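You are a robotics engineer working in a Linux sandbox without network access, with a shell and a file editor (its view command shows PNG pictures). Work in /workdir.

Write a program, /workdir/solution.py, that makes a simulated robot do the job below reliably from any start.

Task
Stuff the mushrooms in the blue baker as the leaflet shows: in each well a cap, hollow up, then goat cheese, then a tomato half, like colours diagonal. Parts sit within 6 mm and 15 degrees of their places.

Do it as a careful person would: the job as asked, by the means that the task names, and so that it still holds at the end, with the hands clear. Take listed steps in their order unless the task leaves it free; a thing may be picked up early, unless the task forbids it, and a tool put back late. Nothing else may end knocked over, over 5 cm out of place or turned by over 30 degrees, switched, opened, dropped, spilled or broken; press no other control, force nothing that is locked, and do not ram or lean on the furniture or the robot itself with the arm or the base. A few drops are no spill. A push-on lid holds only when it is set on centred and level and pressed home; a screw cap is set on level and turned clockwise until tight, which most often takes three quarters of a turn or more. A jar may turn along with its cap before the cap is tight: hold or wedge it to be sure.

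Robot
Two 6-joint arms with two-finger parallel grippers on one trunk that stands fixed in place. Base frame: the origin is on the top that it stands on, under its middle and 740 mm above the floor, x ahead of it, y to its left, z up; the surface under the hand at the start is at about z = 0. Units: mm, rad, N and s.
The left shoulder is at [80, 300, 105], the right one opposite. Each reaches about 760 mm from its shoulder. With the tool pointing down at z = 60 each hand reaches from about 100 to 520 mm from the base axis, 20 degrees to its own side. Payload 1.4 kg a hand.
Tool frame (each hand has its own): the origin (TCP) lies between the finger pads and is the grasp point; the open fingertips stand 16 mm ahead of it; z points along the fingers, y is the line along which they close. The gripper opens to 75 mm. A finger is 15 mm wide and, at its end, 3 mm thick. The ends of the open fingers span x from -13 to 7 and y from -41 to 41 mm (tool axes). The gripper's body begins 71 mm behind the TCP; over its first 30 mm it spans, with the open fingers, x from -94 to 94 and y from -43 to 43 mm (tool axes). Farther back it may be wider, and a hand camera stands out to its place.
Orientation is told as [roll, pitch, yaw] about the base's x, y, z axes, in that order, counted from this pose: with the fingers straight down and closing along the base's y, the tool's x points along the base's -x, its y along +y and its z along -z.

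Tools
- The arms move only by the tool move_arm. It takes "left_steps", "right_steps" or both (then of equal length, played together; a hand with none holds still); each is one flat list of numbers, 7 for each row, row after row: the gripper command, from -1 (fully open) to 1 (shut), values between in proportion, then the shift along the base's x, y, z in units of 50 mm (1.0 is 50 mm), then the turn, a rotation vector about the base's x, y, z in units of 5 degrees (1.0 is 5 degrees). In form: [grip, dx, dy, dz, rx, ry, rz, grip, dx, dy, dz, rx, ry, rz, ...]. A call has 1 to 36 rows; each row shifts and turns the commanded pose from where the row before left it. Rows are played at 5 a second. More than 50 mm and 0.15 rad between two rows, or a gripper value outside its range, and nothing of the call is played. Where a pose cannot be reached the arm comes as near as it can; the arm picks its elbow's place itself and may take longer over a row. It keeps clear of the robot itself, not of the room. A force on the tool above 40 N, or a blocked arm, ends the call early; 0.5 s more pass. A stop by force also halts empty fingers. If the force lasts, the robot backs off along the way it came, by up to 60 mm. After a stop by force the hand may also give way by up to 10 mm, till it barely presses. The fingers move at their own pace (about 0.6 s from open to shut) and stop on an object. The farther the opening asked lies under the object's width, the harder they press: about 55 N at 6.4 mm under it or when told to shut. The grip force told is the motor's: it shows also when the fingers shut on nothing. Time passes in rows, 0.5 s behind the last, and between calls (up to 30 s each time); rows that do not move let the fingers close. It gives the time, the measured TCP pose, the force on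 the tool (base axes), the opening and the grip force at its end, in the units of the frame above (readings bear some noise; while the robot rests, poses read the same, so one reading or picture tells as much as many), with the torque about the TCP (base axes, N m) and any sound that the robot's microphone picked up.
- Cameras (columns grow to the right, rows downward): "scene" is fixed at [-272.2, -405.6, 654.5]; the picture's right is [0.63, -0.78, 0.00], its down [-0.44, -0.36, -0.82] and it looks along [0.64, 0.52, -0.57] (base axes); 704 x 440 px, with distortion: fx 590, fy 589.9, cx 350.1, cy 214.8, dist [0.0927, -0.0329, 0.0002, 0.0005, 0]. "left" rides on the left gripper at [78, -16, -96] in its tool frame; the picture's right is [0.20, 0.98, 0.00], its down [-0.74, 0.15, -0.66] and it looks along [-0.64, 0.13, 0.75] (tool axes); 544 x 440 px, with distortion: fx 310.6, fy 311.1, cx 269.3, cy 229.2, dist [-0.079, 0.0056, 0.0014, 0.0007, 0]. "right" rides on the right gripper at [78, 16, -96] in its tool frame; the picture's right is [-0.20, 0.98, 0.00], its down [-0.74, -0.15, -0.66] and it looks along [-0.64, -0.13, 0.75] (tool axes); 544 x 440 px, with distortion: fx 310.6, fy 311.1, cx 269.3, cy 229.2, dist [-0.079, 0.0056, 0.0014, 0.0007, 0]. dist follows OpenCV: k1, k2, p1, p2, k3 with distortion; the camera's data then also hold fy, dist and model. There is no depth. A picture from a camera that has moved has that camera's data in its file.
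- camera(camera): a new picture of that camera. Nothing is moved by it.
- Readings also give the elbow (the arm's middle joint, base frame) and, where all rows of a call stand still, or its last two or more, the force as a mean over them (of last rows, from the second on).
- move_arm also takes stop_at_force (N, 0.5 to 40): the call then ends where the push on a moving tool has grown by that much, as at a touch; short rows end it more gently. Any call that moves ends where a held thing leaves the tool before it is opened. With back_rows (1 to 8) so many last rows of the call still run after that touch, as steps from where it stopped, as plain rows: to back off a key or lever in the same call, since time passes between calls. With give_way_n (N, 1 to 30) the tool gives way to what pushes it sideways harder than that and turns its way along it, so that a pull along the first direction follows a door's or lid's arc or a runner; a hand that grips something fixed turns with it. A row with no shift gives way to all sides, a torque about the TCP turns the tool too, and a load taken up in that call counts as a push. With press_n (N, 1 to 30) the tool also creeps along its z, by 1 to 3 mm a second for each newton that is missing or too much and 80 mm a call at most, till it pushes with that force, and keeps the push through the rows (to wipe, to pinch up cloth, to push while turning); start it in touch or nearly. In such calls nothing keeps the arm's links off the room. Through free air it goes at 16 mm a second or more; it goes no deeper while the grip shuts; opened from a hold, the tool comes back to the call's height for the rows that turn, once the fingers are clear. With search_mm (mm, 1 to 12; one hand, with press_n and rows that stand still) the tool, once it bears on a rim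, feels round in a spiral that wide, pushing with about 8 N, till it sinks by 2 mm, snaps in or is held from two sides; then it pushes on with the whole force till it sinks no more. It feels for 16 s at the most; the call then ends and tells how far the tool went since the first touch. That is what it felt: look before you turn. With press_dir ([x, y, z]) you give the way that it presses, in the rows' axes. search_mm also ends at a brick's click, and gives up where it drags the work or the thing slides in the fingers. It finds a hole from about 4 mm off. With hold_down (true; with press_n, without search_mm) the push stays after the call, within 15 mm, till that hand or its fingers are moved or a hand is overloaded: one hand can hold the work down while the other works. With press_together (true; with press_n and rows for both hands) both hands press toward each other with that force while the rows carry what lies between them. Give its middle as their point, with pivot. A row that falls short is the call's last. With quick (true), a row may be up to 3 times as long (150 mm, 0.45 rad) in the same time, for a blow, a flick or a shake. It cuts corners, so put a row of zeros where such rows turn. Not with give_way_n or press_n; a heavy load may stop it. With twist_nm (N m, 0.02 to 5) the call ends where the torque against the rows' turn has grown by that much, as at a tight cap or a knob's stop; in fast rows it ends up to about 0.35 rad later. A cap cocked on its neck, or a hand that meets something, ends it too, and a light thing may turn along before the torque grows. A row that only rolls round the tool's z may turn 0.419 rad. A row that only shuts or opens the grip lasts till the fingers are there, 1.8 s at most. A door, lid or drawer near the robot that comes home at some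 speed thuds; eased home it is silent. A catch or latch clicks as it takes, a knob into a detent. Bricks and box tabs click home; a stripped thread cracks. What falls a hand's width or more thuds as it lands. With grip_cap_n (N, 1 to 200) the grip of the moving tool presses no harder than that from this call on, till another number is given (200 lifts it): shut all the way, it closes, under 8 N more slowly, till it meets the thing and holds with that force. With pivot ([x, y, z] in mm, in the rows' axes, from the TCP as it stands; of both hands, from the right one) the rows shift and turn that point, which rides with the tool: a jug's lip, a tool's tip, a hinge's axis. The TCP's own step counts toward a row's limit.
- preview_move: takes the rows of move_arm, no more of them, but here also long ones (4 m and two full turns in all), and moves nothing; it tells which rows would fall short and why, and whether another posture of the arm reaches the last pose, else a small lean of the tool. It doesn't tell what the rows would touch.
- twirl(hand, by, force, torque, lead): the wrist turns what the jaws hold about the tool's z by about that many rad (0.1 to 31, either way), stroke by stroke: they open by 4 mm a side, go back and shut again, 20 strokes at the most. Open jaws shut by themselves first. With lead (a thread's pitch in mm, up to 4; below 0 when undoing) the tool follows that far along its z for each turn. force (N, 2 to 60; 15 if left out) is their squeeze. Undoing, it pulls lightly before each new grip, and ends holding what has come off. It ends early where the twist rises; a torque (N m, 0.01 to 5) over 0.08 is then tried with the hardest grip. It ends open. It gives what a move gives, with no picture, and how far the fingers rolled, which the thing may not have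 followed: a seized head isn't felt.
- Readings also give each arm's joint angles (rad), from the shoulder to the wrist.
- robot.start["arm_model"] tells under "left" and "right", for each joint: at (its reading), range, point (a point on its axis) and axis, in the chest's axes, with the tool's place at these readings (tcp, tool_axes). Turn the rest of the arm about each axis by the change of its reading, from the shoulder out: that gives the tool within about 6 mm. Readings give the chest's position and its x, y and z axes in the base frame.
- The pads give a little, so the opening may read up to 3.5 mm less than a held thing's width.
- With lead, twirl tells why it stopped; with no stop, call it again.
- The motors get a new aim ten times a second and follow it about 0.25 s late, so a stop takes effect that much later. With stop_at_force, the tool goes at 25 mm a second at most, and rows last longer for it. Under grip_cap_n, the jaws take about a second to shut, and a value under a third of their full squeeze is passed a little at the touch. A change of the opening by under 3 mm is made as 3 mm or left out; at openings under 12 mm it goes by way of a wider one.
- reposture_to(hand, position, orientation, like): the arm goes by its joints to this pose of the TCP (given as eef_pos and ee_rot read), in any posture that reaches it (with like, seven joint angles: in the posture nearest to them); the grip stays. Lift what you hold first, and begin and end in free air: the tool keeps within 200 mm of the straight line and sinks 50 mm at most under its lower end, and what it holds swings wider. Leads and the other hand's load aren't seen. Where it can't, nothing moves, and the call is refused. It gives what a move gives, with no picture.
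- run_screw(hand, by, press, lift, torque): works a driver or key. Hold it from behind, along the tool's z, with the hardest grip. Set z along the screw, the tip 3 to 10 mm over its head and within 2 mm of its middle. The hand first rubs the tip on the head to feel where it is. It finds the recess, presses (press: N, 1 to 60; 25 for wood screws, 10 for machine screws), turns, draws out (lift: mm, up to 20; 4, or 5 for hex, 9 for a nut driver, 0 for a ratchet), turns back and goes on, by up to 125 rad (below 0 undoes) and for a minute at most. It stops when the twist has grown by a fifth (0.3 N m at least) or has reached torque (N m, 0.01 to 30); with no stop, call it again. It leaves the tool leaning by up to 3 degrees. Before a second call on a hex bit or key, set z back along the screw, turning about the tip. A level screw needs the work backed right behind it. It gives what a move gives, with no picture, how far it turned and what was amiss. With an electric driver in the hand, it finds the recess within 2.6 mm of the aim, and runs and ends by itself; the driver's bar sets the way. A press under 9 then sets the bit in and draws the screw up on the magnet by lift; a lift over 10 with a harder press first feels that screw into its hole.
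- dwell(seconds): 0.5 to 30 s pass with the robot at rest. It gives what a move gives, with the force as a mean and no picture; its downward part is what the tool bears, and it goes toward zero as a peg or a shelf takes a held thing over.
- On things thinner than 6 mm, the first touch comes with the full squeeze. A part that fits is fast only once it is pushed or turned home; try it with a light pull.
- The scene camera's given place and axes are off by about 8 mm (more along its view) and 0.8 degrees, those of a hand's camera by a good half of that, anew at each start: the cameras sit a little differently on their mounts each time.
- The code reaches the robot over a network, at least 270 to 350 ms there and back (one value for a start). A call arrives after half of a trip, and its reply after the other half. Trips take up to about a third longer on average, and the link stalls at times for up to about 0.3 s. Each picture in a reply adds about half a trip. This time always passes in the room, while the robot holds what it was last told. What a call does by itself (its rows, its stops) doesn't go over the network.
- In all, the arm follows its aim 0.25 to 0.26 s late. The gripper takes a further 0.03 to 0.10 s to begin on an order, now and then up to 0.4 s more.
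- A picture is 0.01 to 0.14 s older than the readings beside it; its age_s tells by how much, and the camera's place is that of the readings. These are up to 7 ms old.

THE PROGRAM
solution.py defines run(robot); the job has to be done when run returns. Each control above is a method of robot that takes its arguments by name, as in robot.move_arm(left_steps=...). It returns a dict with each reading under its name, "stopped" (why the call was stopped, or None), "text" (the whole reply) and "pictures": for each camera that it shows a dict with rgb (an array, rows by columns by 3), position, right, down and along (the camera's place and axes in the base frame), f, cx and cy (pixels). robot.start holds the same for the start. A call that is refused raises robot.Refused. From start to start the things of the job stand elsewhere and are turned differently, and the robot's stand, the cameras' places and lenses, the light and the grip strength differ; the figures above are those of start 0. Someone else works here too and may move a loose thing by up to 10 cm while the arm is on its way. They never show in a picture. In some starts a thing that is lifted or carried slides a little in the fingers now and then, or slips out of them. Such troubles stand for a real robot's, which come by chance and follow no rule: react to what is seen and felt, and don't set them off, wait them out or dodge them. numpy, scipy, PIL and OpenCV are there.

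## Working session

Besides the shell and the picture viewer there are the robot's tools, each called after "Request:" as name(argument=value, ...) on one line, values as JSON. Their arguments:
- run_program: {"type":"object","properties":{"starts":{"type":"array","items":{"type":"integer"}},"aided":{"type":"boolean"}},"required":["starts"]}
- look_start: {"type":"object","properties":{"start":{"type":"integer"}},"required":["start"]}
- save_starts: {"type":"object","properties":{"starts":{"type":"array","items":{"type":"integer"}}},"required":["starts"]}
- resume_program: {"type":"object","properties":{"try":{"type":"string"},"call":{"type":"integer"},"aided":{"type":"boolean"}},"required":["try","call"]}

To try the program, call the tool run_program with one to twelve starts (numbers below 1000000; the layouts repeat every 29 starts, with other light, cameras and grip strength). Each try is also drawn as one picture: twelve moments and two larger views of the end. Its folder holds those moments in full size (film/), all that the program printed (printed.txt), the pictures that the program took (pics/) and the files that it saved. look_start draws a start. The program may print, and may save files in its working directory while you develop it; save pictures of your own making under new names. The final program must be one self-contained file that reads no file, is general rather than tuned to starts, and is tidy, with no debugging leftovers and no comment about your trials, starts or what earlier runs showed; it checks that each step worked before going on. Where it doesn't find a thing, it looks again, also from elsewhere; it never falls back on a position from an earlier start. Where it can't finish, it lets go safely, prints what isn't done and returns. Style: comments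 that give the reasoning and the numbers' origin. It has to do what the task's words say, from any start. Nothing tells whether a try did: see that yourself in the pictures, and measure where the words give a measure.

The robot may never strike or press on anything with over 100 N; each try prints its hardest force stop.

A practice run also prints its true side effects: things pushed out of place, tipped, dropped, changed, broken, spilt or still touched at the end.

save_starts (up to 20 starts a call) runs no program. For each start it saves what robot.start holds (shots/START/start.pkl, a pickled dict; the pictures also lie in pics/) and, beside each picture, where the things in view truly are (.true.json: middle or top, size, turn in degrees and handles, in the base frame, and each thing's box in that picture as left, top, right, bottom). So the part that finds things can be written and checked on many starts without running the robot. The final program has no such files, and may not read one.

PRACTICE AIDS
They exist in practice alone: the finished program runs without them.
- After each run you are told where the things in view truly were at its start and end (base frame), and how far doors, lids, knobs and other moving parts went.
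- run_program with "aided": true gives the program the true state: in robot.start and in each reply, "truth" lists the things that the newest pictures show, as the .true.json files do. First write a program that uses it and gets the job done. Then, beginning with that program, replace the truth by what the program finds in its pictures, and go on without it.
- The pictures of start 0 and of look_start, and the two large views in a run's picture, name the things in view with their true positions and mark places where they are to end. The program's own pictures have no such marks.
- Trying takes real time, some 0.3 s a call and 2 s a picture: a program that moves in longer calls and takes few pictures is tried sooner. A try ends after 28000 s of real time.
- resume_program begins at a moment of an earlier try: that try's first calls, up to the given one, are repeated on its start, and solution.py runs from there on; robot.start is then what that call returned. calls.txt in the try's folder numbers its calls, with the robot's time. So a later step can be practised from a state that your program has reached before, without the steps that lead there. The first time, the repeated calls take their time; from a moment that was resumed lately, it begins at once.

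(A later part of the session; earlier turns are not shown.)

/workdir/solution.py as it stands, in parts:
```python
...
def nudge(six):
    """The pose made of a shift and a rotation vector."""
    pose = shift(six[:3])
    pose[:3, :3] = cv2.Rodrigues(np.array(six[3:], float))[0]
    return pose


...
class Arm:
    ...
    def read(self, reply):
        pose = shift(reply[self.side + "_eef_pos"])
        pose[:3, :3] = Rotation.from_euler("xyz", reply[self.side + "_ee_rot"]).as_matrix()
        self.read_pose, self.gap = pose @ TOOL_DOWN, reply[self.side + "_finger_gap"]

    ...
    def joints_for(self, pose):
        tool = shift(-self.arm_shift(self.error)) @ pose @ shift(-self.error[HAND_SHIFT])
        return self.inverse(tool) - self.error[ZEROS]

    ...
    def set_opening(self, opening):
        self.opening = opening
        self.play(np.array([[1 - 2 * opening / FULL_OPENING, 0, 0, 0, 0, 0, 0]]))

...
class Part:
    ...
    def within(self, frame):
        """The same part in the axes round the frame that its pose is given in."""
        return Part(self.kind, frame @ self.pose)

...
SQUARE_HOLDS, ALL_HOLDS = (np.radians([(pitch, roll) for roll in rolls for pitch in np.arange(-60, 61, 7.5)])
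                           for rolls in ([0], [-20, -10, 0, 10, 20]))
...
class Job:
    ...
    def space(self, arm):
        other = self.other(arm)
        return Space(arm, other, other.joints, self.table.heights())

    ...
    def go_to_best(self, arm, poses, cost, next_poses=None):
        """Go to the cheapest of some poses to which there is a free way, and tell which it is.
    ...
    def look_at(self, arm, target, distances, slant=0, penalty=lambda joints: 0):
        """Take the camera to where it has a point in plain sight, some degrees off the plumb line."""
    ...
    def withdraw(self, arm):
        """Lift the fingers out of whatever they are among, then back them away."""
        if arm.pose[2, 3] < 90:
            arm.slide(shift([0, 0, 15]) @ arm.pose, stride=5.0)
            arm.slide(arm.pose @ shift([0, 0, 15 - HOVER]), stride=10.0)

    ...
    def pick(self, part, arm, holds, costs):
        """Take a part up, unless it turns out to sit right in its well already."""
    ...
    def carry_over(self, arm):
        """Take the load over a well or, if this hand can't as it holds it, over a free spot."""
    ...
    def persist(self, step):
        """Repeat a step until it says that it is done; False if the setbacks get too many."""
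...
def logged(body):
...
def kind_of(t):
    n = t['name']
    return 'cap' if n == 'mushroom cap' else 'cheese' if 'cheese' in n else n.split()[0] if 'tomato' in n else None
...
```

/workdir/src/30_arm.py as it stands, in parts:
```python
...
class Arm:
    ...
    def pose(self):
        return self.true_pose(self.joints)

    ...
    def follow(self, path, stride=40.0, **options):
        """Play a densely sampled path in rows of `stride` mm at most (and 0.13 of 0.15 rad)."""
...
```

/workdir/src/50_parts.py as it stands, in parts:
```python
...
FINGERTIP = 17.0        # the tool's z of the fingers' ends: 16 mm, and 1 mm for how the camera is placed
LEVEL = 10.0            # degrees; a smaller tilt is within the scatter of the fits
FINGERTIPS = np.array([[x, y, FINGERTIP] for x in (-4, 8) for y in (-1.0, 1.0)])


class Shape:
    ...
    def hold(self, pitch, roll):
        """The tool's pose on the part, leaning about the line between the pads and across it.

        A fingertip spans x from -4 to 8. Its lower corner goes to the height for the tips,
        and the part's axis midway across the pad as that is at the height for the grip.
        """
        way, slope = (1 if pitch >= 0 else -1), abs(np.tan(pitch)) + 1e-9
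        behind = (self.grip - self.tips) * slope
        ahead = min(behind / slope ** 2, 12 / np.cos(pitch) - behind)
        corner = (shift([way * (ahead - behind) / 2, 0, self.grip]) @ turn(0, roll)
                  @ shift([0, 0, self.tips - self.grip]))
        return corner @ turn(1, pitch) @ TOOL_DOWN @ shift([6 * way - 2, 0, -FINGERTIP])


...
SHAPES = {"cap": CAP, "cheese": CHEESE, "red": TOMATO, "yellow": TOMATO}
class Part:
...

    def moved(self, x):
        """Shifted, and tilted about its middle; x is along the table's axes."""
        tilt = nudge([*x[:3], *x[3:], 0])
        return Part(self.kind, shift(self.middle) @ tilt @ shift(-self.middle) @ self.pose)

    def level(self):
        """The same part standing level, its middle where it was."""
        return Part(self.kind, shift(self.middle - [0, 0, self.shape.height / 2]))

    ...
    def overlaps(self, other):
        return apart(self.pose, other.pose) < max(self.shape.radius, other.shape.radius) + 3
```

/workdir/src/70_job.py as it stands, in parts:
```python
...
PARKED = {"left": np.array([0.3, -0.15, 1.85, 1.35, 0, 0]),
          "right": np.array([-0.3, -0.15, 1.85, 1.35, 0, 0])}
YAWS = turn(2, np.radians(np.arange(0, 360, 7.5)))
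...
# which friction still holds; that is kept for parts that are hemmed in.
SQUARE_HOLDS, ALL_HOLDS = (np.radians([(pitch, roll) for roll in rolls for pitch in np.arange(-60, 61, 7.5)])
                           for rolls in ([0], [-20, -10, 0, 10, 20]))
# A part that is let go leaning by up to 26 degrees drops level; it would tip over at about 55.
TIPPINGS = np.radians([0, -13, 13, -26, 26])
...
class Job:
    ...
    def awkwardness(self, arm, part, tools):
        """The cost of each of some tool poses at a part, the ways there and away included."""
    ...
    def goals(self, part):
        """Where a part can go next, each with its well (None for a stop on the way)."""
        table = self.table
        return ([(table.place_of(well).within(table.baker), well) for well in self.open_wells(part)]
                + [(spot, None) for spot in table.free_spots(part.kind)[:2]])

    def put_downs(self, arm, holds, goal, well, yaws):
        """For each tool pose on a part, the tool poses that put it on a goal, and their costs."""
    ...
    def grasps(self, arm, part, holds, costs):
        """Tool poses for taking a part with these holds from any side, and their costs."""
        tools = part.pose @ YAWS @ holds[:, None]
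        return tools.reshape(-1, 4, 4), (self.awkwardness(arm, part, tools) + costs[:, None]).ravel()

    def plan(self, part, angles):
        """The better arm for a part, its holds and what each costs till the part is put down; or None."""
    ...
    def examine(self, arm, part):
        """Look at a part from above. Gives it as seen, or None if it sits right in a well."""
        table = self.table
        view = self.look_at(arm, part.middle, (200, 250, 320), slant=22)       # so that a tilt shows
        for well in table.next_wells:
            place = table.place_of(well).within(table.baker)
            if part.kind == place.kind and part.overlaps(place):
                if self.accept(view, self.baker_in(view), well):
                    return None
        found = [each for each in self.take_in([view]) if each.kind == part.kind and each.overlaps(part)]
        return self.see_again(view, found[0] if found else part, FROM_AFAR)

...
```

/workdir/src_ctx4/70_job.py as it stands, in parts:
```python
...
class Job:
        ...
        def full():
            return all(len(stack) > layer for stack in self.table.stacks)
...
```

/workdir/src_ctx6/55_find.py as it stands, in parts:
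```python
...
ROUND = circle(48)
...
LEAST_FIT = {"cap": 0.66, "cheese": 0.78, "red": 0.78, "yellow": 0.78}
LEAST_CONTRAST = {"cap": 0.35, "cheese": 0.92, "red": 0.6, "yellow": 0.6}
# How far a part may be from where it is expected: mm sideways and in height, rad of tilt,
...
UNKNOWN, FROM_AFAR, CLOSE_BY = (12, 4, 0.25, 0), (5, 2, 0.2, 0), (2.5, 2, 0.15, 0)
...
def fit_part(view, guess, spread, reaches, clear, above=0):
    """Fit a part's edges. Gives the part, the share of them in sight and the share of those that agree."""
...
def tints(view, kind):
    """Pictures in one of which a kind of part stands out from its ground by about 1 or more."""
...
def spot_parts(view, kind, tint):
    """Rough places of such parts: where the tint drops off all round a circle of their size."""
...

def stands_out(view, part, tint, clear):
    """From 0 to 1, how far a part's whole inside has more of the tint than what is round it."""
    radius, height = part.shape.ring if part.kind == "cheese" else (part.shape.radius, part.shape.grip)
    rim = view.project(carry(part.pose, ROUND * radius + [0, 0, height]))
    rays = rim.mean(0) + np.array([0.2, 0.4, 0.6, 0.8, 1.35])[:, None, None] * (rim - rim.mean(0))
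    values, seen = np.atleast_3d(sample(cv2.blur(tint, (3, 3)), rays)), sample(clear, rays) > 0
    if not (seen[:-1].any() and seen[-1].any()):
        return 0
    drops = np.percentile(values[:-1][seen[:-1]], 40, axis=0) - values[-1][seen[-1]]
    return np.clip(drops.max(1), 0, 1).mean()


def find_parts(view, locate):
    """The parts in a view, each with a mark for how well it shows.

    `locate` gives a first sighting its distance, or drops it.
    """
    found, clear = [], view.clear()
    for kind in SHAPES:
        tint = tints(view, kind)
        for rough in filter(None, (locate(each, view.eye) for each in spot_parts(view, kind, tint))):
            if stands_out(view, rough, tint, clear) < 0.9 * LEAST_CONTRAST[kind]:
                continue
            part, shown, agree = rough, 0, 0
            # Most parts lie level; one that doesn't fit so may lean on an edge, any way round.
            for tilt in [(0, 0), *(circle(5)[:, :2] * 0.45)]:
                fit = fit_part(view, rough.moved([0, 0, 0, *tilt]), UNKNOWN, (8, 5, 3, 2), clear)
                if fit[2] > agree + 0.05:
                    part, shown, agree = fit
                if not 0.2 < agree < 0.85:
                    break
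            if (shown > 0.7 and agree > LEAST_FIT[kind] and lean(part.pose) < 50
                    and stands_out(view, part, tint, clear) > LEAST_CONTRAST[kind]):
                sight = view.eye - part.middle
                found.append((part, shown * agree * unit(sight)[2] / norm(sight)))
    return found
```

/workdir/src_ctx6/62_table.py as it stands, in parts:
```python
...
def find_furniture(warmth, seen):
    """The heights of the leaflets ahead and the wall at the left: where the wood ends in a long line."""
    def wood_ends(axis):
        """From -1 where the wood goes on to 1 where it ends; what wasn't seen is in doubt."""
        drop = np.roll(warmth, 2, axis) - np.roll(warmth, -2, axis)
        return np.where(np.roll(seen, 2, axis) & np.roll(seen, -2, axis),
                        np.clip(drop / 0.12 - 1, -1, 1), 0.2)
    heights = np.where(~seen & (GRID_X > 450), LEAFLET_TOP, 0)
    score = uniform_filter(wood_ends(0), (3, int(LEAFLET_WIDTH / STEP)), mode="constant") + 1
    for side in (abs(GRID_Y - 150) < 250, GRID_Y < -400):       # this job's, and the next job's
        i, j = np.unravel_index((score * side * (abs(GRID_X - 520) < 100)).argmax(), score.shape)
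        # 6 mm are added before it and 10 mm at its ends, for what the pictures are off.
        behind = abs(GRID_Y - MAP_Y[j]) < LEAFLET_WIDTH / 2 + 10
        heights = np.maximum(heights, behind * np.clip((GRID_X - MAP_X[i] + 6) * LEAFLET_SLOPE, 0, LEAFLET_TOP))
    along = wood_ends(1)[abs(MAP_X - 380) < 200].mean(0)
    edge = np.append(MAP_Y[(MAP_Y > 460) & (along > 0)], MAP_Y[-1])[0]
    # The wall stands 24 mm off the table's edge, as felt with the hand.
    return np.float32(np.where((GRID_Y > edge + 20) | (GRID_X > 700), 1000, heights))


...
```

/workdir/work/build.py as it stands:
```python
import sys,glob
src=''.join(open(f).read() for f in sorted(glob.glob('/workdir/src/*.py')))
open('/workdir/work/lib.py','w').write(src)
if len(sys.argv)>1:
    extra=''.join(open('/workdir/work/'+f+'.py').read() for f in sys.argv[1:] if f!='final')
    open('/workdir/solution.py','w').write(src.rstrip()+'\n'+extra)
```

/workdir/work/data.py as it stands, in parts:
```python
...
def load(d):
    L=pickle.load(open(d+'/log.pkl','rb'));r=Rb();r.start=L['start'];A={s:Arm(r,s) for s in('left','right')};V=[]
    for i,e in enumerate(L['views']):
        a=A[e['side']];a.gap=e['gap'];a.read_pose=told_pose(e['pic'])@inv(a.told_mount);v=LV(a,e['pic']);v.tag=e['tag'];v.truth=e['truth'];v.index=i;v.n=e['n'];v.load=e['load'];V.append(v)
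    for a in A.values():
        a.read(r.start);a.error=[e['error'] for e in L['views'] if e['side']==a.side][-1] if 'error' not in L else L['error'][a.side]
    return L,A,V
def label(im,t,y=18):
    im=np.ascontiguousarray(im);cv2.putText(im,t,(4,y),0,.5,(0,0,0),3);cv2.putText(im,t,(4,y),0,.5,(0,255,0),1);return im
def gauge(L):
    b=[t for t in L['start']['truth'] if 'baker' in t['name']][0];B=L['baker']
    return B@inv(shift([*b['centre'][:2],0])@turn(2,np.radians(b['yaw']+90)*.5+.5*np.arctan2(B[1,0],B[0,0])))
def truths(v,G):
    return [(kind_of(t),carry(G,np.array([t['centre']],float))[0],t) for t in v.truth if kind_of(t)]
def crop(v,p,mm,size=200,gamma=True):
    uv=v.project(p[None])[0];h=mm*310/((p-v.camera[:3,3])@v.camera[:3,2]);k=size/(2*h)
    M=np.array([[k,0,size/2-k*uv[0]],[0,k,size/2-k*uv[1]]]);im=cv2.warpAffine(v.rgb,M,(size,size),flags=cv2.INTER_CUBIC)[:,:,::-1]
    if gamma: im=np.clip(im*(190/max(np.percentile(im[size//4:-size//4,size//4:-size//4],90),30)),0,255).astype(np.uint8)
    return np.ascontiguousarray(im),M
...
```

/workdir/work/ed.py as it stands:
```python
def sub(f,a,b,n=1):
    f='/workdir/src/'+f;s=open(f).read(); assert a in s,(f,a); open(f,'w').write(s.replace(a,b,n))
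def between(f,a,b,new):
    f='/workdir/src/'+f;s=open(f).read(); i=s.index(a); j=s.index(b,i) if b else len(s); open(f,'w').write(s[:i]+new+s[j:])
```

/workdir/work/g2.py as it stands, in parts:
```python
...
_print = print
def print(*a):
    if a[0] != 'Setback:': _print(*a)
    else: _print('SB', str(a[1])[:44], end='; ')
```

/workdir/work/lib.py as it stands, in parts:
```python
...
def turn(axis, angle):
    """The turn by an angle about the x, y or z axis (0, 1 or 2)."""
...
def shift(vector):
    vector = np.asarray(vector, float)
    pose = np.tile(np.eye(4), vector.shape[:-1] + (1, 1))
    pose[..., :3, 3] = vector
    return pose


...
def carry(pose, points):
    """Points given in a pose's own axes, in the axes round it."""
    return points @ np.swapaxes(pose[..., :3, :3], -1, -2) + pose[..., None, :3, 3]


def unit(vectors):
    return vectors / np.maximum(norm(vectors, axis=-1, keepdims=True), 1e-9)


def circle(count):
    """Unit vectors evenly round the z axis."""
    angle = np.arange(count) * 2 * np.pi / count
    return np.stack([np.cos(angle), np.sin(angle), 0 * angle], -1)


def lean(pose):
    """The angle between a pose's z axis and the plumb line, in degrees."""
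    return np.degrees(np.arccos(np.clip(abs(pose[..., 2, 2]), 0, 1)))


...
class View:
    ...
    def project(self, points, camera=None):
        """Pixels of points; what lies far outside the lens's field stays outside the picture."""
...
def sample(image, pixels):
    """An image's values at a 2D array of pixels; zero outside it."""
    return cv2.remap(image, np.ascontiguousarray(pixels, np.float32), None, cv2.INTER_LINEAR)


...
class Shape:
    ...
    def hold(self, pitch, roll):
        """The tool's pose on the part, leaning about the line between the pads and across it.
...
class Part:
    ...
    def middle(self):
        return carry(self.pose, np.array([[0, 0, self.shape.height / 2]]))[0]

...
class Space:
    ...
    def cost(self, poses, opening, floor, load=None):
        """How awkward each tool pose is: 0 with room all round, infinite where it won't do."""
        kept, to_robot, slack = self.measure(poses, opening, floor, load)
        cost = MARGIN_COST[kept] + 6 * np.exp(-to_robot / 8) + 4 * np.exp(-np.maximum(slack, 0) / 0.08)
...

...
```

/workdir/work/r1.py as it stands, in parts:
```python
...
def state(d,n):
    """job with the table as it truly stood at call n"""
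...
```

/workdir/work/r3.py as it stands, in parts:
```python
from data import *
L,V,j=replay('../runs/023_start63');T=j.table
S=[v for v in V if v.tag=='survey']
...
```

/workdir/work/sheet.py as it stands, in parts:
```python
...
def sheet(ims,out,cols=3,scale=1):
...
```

```bash
cd /workdir/work; cat > r2.py <<'E'
from r1 import *
L,V,j=state('023_start63',143);T=j.table
fit=[f for e in L['views'] for f in e.get('fits',[]) if f[2] is not None and abs(f[2][1,3]-456)<20]
T.loose=[p for p in T.loose if abs(p.middle[1]-456)>20]+[Part('cap',fit[0][2])];p=T.loose[-1]
a=j.arms[0]
for b in j.arms: b.follow(np.linspace(b.joints,PARKED[b.side],10))
P=np.radians(np.arange(-82.5,83,3.75));Y=turn(2,np.radians(np.arange(0,360,5)))
for roll,depth in ((0,0),(10,0),(10,3.5),(20,0),(20,3.5),(20,7),(-10,0),(-10,3.5),(-20,3.5),(-20,7)):
    s=p.shape;s.tips=9.5-depth
    holds=np.array([s.hold(x,np.radians(roll)) for x in P])
    tools=p.pose@Y@holds[:,None]
    c=j.awkwardness(a,p,tools);ok=np.isfinite(c).any(1)
    on=np.full(len(P),np.inf)
    if ok.any(): on[ok]=np.min([j.put_downs(a,holds[ok],*g,YAWS[::4])[1].min(1) for g in j.goals(p)],0)
    o=np.argsort(c.ravel())[:min(4,np.isfinite(c).sum())]
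    print(roll,depth,np.isfinite(c).sum(),[(int(np.degrees(P[i])),k*5,round(c[i,k],1),round(on[i],1),int(lean(tools[i,k]))) for i,k in (divmod(int(x),len(Y)) for x in o)])
E
python3 r2.py | sed 's/np.float64//g'
```

```text
0 0 0 []
10 0 2 [(56, 270, (5.2), (16.0), 34), (56, 265, (9.6), (16.0), 32)]
10 3.5 0 []
20 0 7 [(56, 275, (3.4), (18.7), 35), (52, 280, (5.1), (16.1), 33), (56, 270, (5.2), (18.7), 33), (52, 285, (5.5), (16.1), 35)]
20 3.5 3 [(52, 280, (5.1), (16.1), 33), (52, 275, (9.5), (16.1), 31), (48, 290, (10.7), (15.7), 33)]
20 7 0 []
-10 0 4 [(-63, 90, (12.2), (20.3), 41), (-63, 95, (12.8), (20.3), 43), (-63, 85, (16.3), (20.3), 40), (-67, 80, (17.0), (21.4), 42)]
-10 3.5 0 []
-20 3.5 2 [(-63, 85, (11.8), (20.5), 39), (-63, 90, (16.8), (20.5), 41)]
-20 7 0 []
```

```bash
cd /workdir/work; cat > e_tmp.py <<'E'
from ed import *
sub('50_parts.py','''        and the part's axis midway across the pad as that is at the height for the grip.
''','''        and the part's axis midway across the pad as that is at the height for the grip.
        A roll raises one finger, so both then go a little deeper.
''')
sub('50_parts.py','shift([0, 0, self.tips - self.grip]))','shift([0, 0, self.tips - self.grip - self.radius * roll ** 2]))')
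between('70_job.py','SQUARE_HOLDS, ALL_HOLDS =','# A part that is let go','''SQUARE_HOLDS = np.radians([(pitch, 0) for pitch in np.arange(-60, 61, 7.5)])
ALL_HOLDS = np.radians([(pitch, roll) for pitch in range(-64, 65, 4) for roll in range(-20, 21, 10)])
''')
sub('62_table.py','# The wall stands 24 mm off the table\'s edge, as felt with the hand.','# The wall stands a little over 20 mm off the table\'s edge.')
E
python3 e_tmp.py; python3 build.py devlog g2; cat > r2.py <<'E'
from r1 import *
for r,n in (('023_start63',143),('024_start5',134),('024_start34',133)):
  L,V,j=state(r,n);T=j.table
  fit=[f for e in L['views'] for f in e.get('fits',[]) if f[2] is not None and abs(f[2][1,3]-456)<20]
  for b in j.arms: b.follow(np.linspace(b.joints,PARKED[b.side],10))
  for f in fit[:4]:
    T.loose=[p for p in T.loose if p.kind!='cap']+[Part('cap',f[2])];p=T.loose[-1]
    t=time.time();pl=j.plan(p,ALL_HOLDS)
    if pl is None: print(r,'none');continue
    a,h,c=pl;tools,cost=j.grasps(a,p,h,c);k=cost.argmin()
    print(r,p.middle,np.isfinite(cost).sum(),cost.min().round(1),np.degrees(ALL_HOLDS[k//48]),round(time.time()-t))
E
python3 r2.py;python3 c1.py ../runs/024_start78 356 365 left | cut -c1-150; python3 c1.py ../runs/024_start78 378 386 left | cut -c1-150; grep -A6 "PICK 390" ../runs/024_start78/notes.txt; python3 data.py ../runs/024_start78 "[86,88,93]" 3 .8
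```

```text
023_start63 [414.1 456.6  16.9] 5 25.7 [56. 10.] 3
023_start63 [414.1 455.7  18.1] 8 25.6 [56. 10.] 3
023_start63 [413.6 458.7  17.6] 5 27.8 [52. 20.] 3
023_start63 [414.8 457.5  18.1] 3 30.5 [56. 20.] 3
024_start5 [415.1 457.9  17.1] 6 25.9 [56. 10.] 4
024_start5 [412.9 458.   17.3] 2 27.6 [60. 10.] 4
024_start5 [413.2 458.2  17.7] 3 31.0 [56. 20.] 4
024_start34 [415.7 458.4  17.1] 2 27.6 [60. 10.] 4
024_start34 [417.1 456.1  17.5] 5 30.3 [56. 10.] 3
024_start34 [417.5 458.5  17.7] 3 27.8 [60. 10.] 3
356 move 2 cmd [ 10.9 -11.5   0.1] pose [452.7  50.   70.1] gap 38.9 f 0.1 F [-6.8  7.3 -1.5]
357 view 87 tool [453.   50.5  70.6] part [465.6  68.4  15. ] in tool [ 6.3 -4.1 59.2]
358 move 4 cmd [  7.    7.6 -38.4] pose [461.4  54.7  33. ] gap 38.9 f 0.1 F [-0.5 -0.6  1.5]
359 move 4 cmd [  0.5   5.3 -11. ] pose [461.5  58.6  25.9] gap 38.9 f 0.1 F [-3.4  1.1  0.7]
360 view 88 tool [461.   59.7  26.1] part [465.6  68.4  15. ] in tool [ 6.1 -3.  13.1]
361 move 1 cmd [ 1.6  1.5 -3. ] pose [461.9  58.7  25.7] gap 38.6 f 0.0 F [-3.8  1.3  1.6]
362 move 1 cmd [ 0.8  2.5 -0.3] pose [462.   58.9  25.9] gap 38.6 f 0.0 F [-2.2 -0.7  3.4]
363 move 1 cmd [0.7 2.3 0. ] pose [462.4  59.3  25.9] gap 38.6 f 0.2 F [-1.2 -3.8  4.5]
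364 move 1 cmd [ 0.3  1.9 -0. ] pose [462.8  60.1  26. ] gap 38.9 f 0.1 F [ 2.7 -7.1  3.3]
365 move 1 cmd [-0.1  1.1 -0. ] pose [463.   60.6  25.5] gap 38.6 f 0.1 F [-7.5  5.   1.9]
378 move 4 cmd [  6.3   3.3 -36.7] pose [459.9  55.2  34.7] gap 40.8 f 0.0 F [-1.6  1.   1.3]
379 move 4 cmd [  1.3   5.5 -12.7] pose [460.2  58.4  25.7] gap 40.8 f 0.1 F [ 0.  -1.8  3.9]
380 view 93 tool [460.2  59.5  26.1] part [465.6  68.4  15. ] in tool [ 6.5 -3.8 13.2]
381 move 1 cmd [ 2.2  3.  -3. ] pose [460.9  59.   25.8] gap 40.8 f 0.0 F [-3.5  0.9  1.8]
382 move 1 cmd [ 1.5  3.5 -0.3] pose [462.   60.1  25.5] gap 40.8 f 0.1 F [-4.8  1.9  2. ]
383 move 1 cmd [ 0.3  2.4 -0.3] pose [463.4  61.4  25.3] gap 40.8 f 0.3 F [-2.1 -0.6  2.1]
384 move 1 cmd [-1.1  1.1 -0.3] pose [463.9  62.7  25.6] gap 40.8 f 0.0 F [-2.2 -1.   3. ]
385 move 1 cmd [-1.6 -0.2 -0. ] pose [464.1  63.4  26.2] gap 40.8 f 0.0 F [ 2.6 -4.4  3.6]
386 move 1 cmd [-1.8 -1.  -0. ] pose [463.8  63.5  25.8] gap 40.8 f 0.6 F [-0.3 -1.7  2.9]
PICK 390 left yellow [467.3  67.8   9. ] lean 6 holds 17
  fit v95 yellow [-1.2  0.9 -0.7] lean 10 z -1.3 gap 74.9
  fit v96 yellow [-0.8 -1.4  0.6] lean 3 z -0.1 gap 55.7
  fit v97 yellow [-0.9 -0.8  0. ] lean 1 z -0.1 gap 40.8
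DELIVER 407 left
  fit v98 yellow [-0.2 -1.1  0.5] lean 3 z 66.4 gap 27.1
  fit v99 yellow [-0.  -0.1 -0.3] lean 5 z 49.5 gap 27.1
```

View /workdir/work/s.png

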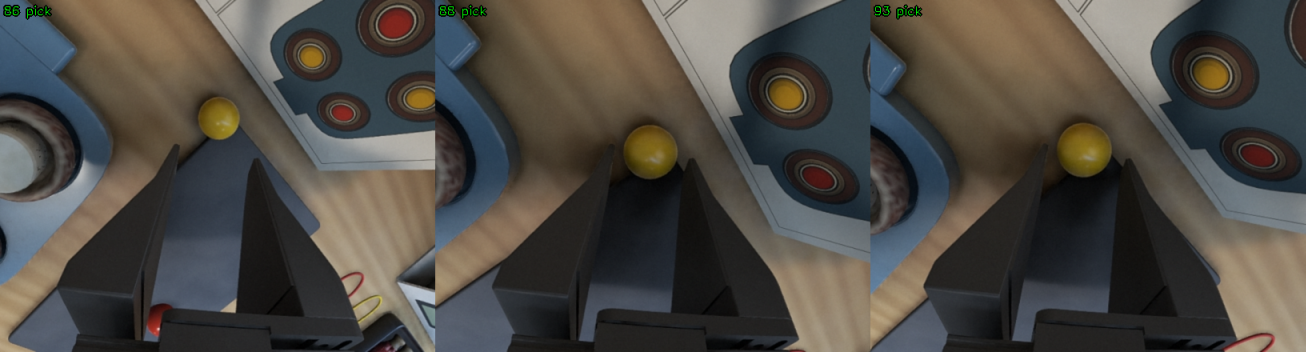

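```bash
cd /workdir/work; cat > g3.py <<'E'
exec(open('/workdir/work/g2.py').read()) if False else None
def _tip_drop(job, arm, angle):
    """dev: let the load go, turned by an angle"""
    job.carry_over(arm)
    mid = arm.load.within(arm.pose).middle
    P = np.array([shift([0, 0, dz]) @ shift(mid) @ yaw @ nudge([0, 0, 0, *(arm.pose[:3, 1] * s * angle)]) @ shift(-mid) @ arm.pose for s in (-1, 1) for dz in (0, 15, 30) for yaw in YAWS[::2]])
    cost = job.space(arm).cost(P, arm.width, 20, arm.load) + P[:, 2, 3] / 15 + abs(arm.joints_for(P) - arm.joints).max(1)
    job.go_to_best(arm, P, cost)
    part = arm.load.within(arm.pose); arm.set_opening(60); return part
def _collect(robot):
    job = Job(robot); job.persist(job.get_bearings)
    parts = [p for p in job.table.loose if p.kind != 'cap']
    for n, p in enumerate(parts):
        try:
            plan = job.plan(p, SQUARE_HOLDS); arm = plan[0]
            job.pick(p, *plan)
            part = _tip_drop(job, arm, [1.0, 1.25, 1.5][n % 3]); arm.load = None
            job.robot.dwell(seconds=3)
            TAG[0] = 'lost'; v = job.look_at(arm, np.r_[part.middle[:2], 10], (300, 360, 430))
            t = min((t for t in v.truth if kind_of(t) == p.kind), key=lambda t: norm(np.array(t['centre'][:2]) - part.middle[:2]))
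            c = np.array(t['centre'], float); print(p.kind, part.middle.round(), c, t['tilt'], end='; ')
            job.table.loose.append(Part(p.kind, shift(c - [0, 0, 10])))
            TAG[0] = 'lying'; job.look_at(arm, c, (200, 250, 320), slant=22); job.look_at(arm, c, (170, 200), slant=5)
        except Exception as e:
            print('X', repr(e)[:50])
            for a in job.arms:
                if a.load is None: job.withdraw(a)
run = logged(_collect)
E
sed -i 1d g3.py; (echo; cat g3.py) > t && mv t g3.py; python3 build.py devlog g2 g3; tail -c 300 ../solution.py
```

```text
 10])))
            TAG[0] = 'lying'; job.look_at(arm, c, (200, 250, 320), slant=22); job.look_at(arm, c, (170, 200), slant=5)
        except Exception as e:
            print('X', repr(e)[:50])
            for a in job.arms:
                if a.load is None: job.withdraw(a)
run = logged(_collect)
```

Request:
run_program(starts=[64,67,74], aided=true)

```text
start 64: the program ran to its end; ended at 341 s after 172 calls; force stops 0; side effects: none; picture: runs/025_start64/film.png
truly, at the start (base frame, mm): blue mushroom baker middle [342.0, 183.0, 8.0], turned -90.0 degrees; mushroom cap middle [326.0, 537.0, 12.0], turned -123.0 degrees; goat cheese round middle [185.0, 54.0, 16.0], turned -148.0 degrees; red tomato half middle [322.0, 34.0, 18.0], turned -89.0 degrees; mushroom cap middle [432.0, 514.0, 12.0], turned 137.0 degrees; goat cheese round middle [464.0, 22.0, 17.0], turned -92.0 degrees; yellow tomato half middle [375.0, -123.0, 11.0], turned -161.0 degrees; mushroom cap middle [214.0, 425.0, 24.0], turned -72.0 degrees; goat cheese round middle [283.0, -55.0, 17.0], turned 110.0 degrees; yellow tomato half middle [104.0, -17.0, 11.0], turned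 -116.0 degrees; mushroom cap middle [171.0, 166.0, 12.0], turned 90.0 degrees; goat cheese round middle [427.0, -146.0, 10.0], turned 170.0 degrees; red tomato half middle [407.0, -11.0, 18.0], turned -34.0 degrees; yellow probe lead middle [377.0, -289.0, 2.0]; red-tied lamb shank middle [393.0, -387.0, 32.0], turned 0.0 degrees; red probe lead middle [377.0, -209.0, 2.0]
truly, at the end (base frame, mm): blue mushroom baker middle [342.0, 183.0, 8.0], turned -90.0 degrees; mushroom cap middle [326.0, 537.0, 12.0], turned -123.0 degrees; goat cheese round middle [185.0, 54.0, 16.0], turned -148.0 degrees; red tomato half middle [271.0, 4.0, 18.0], turned -165.0 degrees; mushroom cap middle [432.0, 514.0, 12.0], turned 137.0 degrees; goat cheese round middle [230.0, -32.0, 23.0], turned -11.0 degrees; yellow tomato half middle [218.0, 47.0, 19.0], turned -163.0 degrees; mushroom cap middle [214.0, 425.0, 24.0], turned -72.0 degrees; goat cheese round middle [300.0, -124.0, 10.0], turned 140.0 degrees; yellow tomato half middle [412.0, -28.0, 19.0], turned 150.0 degrees; mushroom cap middle [171.0, 166.0, 12.0], turned 90.0 degrees; goat cheese round middle [427.0, -146.0, 10.0], turned 170.0 degrees; red tomato half middle [334.0, -41.0, 18.0], turned 49.0 degrees; yellow probe middle [247.0, -310.0, 6.0], turned 90.0 degrees; red-tied lamb shank middle [393.0, -387.0, 32.0], turned 0.0 degrees; yellow plug middle [231.0, -270.0, 6.0], turned 90.0 degrees
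X TypeError("print() got an unexpected keyword argum
X TypeError("print() got an unexpected keyword argum
X Setback('no free way')
X TypeError("print() got an unexpected keyword argum
X Setback("the cheese wasn't seen where it lay")
X Setback("the cheese wasn't seen where it lay")
X TypeError("print() got an unexpected keyword argum
X TypeError("print() got an unexpected keyword argum
cpu 29 views 53

start 67: the program ran to its end; ended at 368 s after 203 calls; force stops 0; side effects: goat cheese is still touched; picture: runs/025_start67/film.png
truly, at the start (base frame, mm): blue mushroom baker middle [338.0, 182.0, 8.0], turned -90.0 degrees; mushroom cap middle [367.0, 469.0, 24.0], turned -26.0 degrees; goat cheese round middle [194.0, 156.0, 10.0], turned 7.0 degrees; mushroom cap middle [456.0, 228.0, 17.0], turned -83.0 degrees; goat cheese round middle [226.0, -42.0, 17.0], turned -89.0 degrees; yellow tomato half middle [79.0, 72.0, 11.0], turned 126.0 degrees; mushroom cap middle [250.0, 519.0, 12.0], turned 82.0 degrees; goat cheese round middle [309.0, 44.0, 17.0], turned 143.0 degrees; yellow tomato half middle [190.0, 19.0, 15.0], turned 38.0 degrees; mushroom cap middle [182.0, 375.0, 12.0], turned -117.0 degrees; goat cheese round middle [408.0, 22.0, 17.0], turned -154.0 degrees; red tomato half middle [126.0, 193.0, 11.0], turned 47.0 degrees; yellow probe lead middle [377.0, -289.0, 2.0]; red-tied lamb shank middle [393.0, -387.0, 32.0], turned 0.0 degrees; red probe lead middle [377.0, -209.0, 2.0]; small maple board middle [325.0, 385.0, 6.0], turned -89.0 degrees
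truly, at the end (base frame, mm): blue mushroom baker middle [338.0, 182.0, 8.0], turned -90.0 degrees; mushroom cap middle [367.0, 469.0, 24.0], turned -26.0 degrees; goat cheese round middle [351.0, 3.0, 24.0], turned 125.0 degrees; red tomato half middle [370.0, -15.0, 18.0], turned -67.0 degrees; mushroom cap middle [456.0, 228.0, 17.0], turned -83.0 degrees; goat cheese round middle [244.0, -42.0, 23.0], turned -63.0 degrees; yellow tomato half middle [412.0, -45.0, 18.0], turned -40.0 degrees; mushroom cap middle [250.0, 519.0, 12.0], turned 82.0 degrees; goat cheese round middle [307.0, 3.0, 17.0], turned -149.0 degrees; yellow tomato half middle [334.0, -63.0, 18.0], turned 7.0 degrees; mushroom cap middle [182.0, 375.0, 12.0], turned -117.0 degrees; goat cheese round middle [112.0, 295.0, 16.0], turned -50.0 degrees; red tomato half middle [202.0, 82.0, 11.0], turned -37.0 degrees; small maple board middle [325.0, 385.0, 6.0], turned -89.0 degrees; slate board middle [339.0, -19.0, 4.0], turned -87.0 degrees; red plug middle [231.0, -190.0, 6.0], turned 90.0 degrees
X TypeError("print() got an unexpected keyword argum
X TypeError("print() got an unexpected keyword argum
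X Setback('no free way')
X TypeError("print() got an unexpected keyword argum
X TypeError("print() got an unexpected keyword argum
X Setback('no free way')
X TypeError("print() got an unexpected keyword argum
X TypeError("print() got an unexpected keyword argum
cpu 29 views 59

start 74: the program ran to its end; ended at 347 s after 184 calls; force stops 0; side effects: none; picture: runs/025_start74/film.png
truly, at the start (base frame, mm): blue mushroom baker middle [330.0, 80.0, 8.0], turned -90.0 degrees; mushroom cap middle [419.0, 393.0, 12.0], turned 132.0 degrees; goat cheese round middle [306.0, -141.0, 17.0], turned 38.0 degrees; red tomato half middle [181.0, -75.0, 14.0], turned -162.0 degrees; mushroom cap middle [289.0, 289.0, 24.0], turned 0.0 degrees; goat cheese round middle [335.0, -46.0, 17.0], turned -76.0 degrees; yellow tomato half middle [459.0, -46.0, 18.0], turned 106.0 degrees; mushroom cap middle [235.0, 382.0, 12.0], turned 18.0 degrees; goat cheese round middle [341.0, -251.0, 10.0], turned 97.0 degrees; yellow tomato half middle [186.0, -244.0, 11.0], turned -57.0 degrees; mushroom cap middle [160.0, 214.0, 12.0], turned 174.0 degrees; goat cheese round middle [179.0, 50.0, 10.0], turned 128.0 degrees; red tomato half middle [111.0, 89.0, 11.0], turned -10.0 degrees; small maple board middle [361.0, 282.0, 6.0], turned -96.0 degrees; red probe lead middle [377.0, -309.0, 2.0]; yellow probe lead middle [377.0, -389.0, 2.0]
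truly, at the end (base frame, mm): blue mushroom baker middle [330.0, 80.0, 8.0], turned -90.0 degrees; mushroom cap middle [419.0, 393.0, 12.0], turned 132.0 degrees; goat cheese round middle [275.0, -77.0, 17.0], turned 113.0 degrees; red tomato half middle [170.0, -57.0, 11.0], turned -85.0 degrees; mushroom cap middle [289.0, 289.0, 24.0], turned 0.0 degrees; goat cheese round middle [469.0, -104.0, 17.0], turned 127.0 degrees; yellow tomato half middle [181.0, 31.0, 11.0], turned 84.0 degrees; mushroom cap middle [235.0, 382.0, 12.0], turned 18.0 degrees; goat cheese round middle [235.0, -83.0, 17.0], turned 23.0 degrees; yellow tomato half middle [309.0, -76.0, 20.0], turned -92.0 degrees; mushroom cap middle [160.0, 214.0, 12.0], turned 174.0 degrees; goat cheese round middle [47.0, -182.0, 16.0], turned 45.0 degrees; red tomato half middle [147.0, -11.0, 13.0], turned 111.0 degrees; slate board middle [335.0, -113.0, 4.0], turned -90.0 degrees; small maple board middle [361.0, 282.0, 6.0], turned -96.0 degrees; red probe lead middle [377.0, -309.0, 2.0]
X TypeError("print() got an unexpected keyword argum
X TypeError("print() got an unexpected keyword argum
X Setback('no free way')
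X Setback("the red wasn't seen where it lay")
X TypeError("print() got an unexpected keyword argum
X Setback('no free way')
X TypeError("print() got an unexpected keyword argum
X TypeError("print() got an unexpected keyword argum
cpu 30 views 57
```

```bash
cd /workdir/work; sed -i 's/^def print(\*a):/def print(*a, **k):/; s/if a\[0\] != .Setback:.: _print(\*a)/if a[0] != "Setback:": _print(*a, **k)/' g2.py; cat > r4.py <<'E'
from data import *
ims=[]
for d in sorted(glob.glob('../runs/025*')):
    L,A,V=load(d);G=gauge(L);done=[];first={tuple(t['centre']) for v in V[:22] for t in v.truth if 'centre' in t}
    for v in V:
        if v.tag!='lost': continue
        for k,c,t in truths(v,G):
            if tuple(t['centre']) in first: continue
            first.add(tuple(t['centre']));print(k,t['tilt'],t['centre'][2],end='; ')
            if t['tilt']>40: ims.append(label(crop(v,c,28,180)[0],f"{k} {t['tilt']}"))
sheet(ims,'s.png',6,1)
E
python3 r4.py
```

```text
red 0 18.0; yellow 0 56.0; red 0 18.0; yellow 108 19.0; yellow 1 57.0; cheese 0 58.0; yellow 17 142.0; cheese 0 10.0; yellow 17 142.0; yellow 17 143.0; red 0 60.0; red 0 18.0; cheese 1 49.0; yellow 107 19.0; cheese 93 23.0; red 0 18.0; yellow 27 64.0; red 0 18.0; yellow 141 18.0; cheese 0 55.0; cheese 145 24.0; red 0 18.0; cheese 0 58.0; cheese 0 17.0; cheese 0 58.0; cheese 93 23.0; yellow 1 61.0; yellow 15 142.0; red 0 55.0; red 0 11.0; yellow 141 18.0; cheese 1 56.0; cheese 93 16.0; red 0 11.0; cheese 0 17.0; cheese 1 58.0; cheese 180 17.0; cheese 0 55.0; red 0 11.0; cheese 180 17.0; cheese 93 16.0; red 0 60.0; red 89 13.0; cheese 0 58.0; cheese 180 17.0; yellow 1 56.0; yellow 0 11.0; yellow 0 58.0; yellow 89 20.0; 
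```

View /workdir/work/s.png

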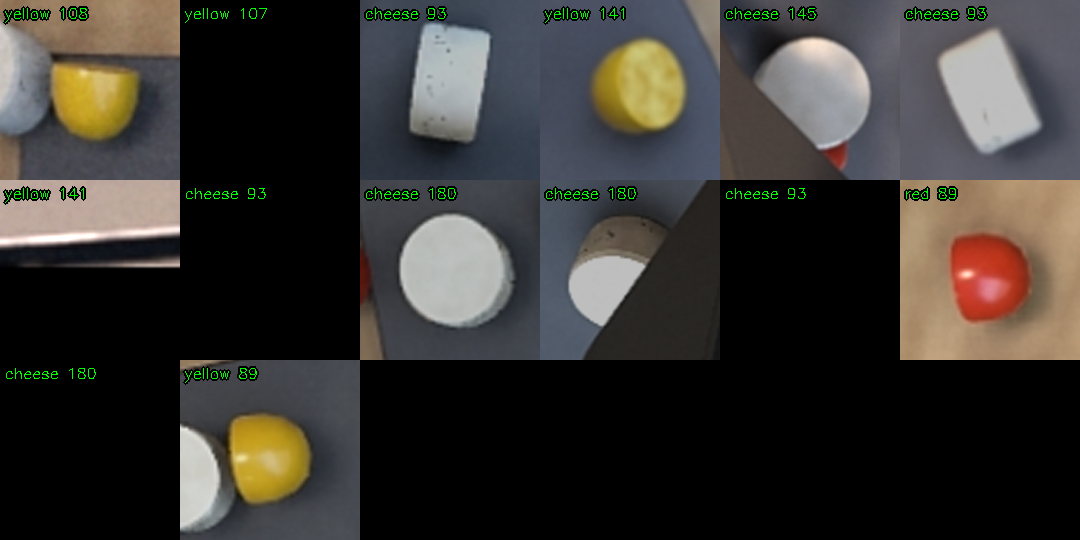

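```bash
cd /workdir/work; cp -r ../src ../src_ctx7a; cat > e_tmp.py <<'E'
from ed import *
sub('50_parts.py','''LEVEL = 10.0            # degrees; a smaller tilt is within the scatter of the fits
''','''LEVEL = 10.0            # degrees; a smaller tilt is within the scatter of the fits
TIPPED = 55.0           # degrees; beyond it a cheese or a tomato half falls on its side
''')
between('50_parts.py','    def moved(self, x):','    def level(self):','''    def moved(self, x):
        """Shifted along the table's axes, and tilted about its middle and its own x and y."""
        move = nudge([*x[:3], *(self.pose[:3, :2] @ x[3:])])
        return Part(self.kind, shift(self.middle) @ move @ shift(-self.middle) @ self.pose)

''')
between('55_find.py','def stands_out(','def find_parts(','''def stands_out(view, part, tint, clear):
    """From 0 to 1, how far a part's whole inside has more of the tint than what is round it."""
    radius, height = part.shape.ring if part.kind == "cheese" else (part.shape.radius, part.shape.grip)
    rim = view.project(carry(part.pose, ROUND * radius + [0, 0, height]))
    if lean(part.pose) > TIPPED:        # that ring is seen edge on, so its outline serves
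        pixels = view.project(part.hull)
        rim = pixels[(pixels @ ROUND[:, :2].T).argmax(0)]
    rays = rim.mean(0) + np.array([0.2, 0.4, 0.6, 0.8, 1.35])[:, None, None] * (rim - rim.mean(0))
    values, seen = np.atleast_3d(sample(cv2.blur(tint, (3, 3)), rays)), sample(clear, rays) > 0
    if not (seen[:-1].any() and seen[-1].any()):
        return 0
    drops = np.percentile(values[:-1][seen[:-1]], 40, axis=0) - values[-1][seen[-1]]
    return np.clip(drops.max(1), 0, 1).mean()


''')
s=open('/workdir/src/55_find.py').read();i=s.index('def find_parts(')
s=s[:i]+'''def fit_new_part(view, rough, locate, clear):
    """Like fit_part, for a part of which it isn't known how it lies."""
    # Most parts lie level. One that doesn't fit so may lean on an edge, any way round,
    # or lie on its side after a fall; a cap is too flat for that.
    tilts = [(0, 0), *(circle(5)[:, :2] * 0.45), *(circle(0 if rough.kind == "cap" else 12)[:, :2] * 1.65)]
    best = (rough, 0, 0)
    for tilt in tilts:
        guess = locate(rough.moved([0, 0, 0, *tilt]), view.eye)
        if guess is not None:
            fit = fit_part(view, guess, UNKNOWN, (8, 5, 3, 2), clear)
            if fit[2] > max(best[2] + 0.05, SURE_FIT if lean(fit[0].pose) > TIPPED else 0):
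                best = fit
        if not 0.1 < best[2] < SURE_FIT:
            break
    return best


def find_parts(view, locate):
    """The parts in a view, each with a mark for how well it shows.

    `locate` gives a first sighting its distance, or drops it.
    """
    found, clear = [], view.clear()
    for kind in SHAPES:
        tint = tints(view, kind)
        for rough in filter(None, (locate(each, view.eye) for each in spot_parts(view, kind, tint))):
            if stands_out(view, rough, tint, clear) < 0.9 * LEAST_CONTRAST[kind]:
                continue
            part, shown, agree = fit_new_part(view, rough, locate, clear)
            if shown > 0.7 and agree > LEAST_FIT[kind] and stands_out(view, part, tint, clear) > LEAST_CONTRAST[kind]:
                sight = view.eye - part.middle
                found.append((part, shown * agree * unit(sight)[2] / norm(sight)))
    return found
'''
open('/workdir/src/55_find.py','w').write(s)
sub('55_find.py','LEAST_CONTRAST = {','SURE_FIT = 0.85     # no other pose is tried after this, and no less counts for a part on its side\nLEAST_CONTRAST = {')
sub('70_job.py','range(-64, 65, 4)','range(-72, 73, 4)')
sub('70_job.py','if part.kind == place.kind and part.overlaps(place):','if part.kind == place.kind and part.overlaps(place) and lean(part.pose) < TIPPED:')
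E
python3 e_tmp.py; sed -i 's/\[1.0, 1.25, 1.5\]/[1.45, 1.3, 1.15]/' g3.py; python3 build.py devlog g2 g3; tail -c 200 ../src/55_find.py | cat -A | tail -4; head -c 100 ../src/60_room.py | cat -A
```

```text
out(view, part, tint, clear) > LEAST_CONTRAST[kind]:$
                sight = view.eye - part.middle$
                found.append((part, shown * agree * unit(sight)[2] / norm(sight)))$
    return found$
# ---------------------------------------------------------------- room to move$
$
STEP = 2.5$
MAP_X, M
```

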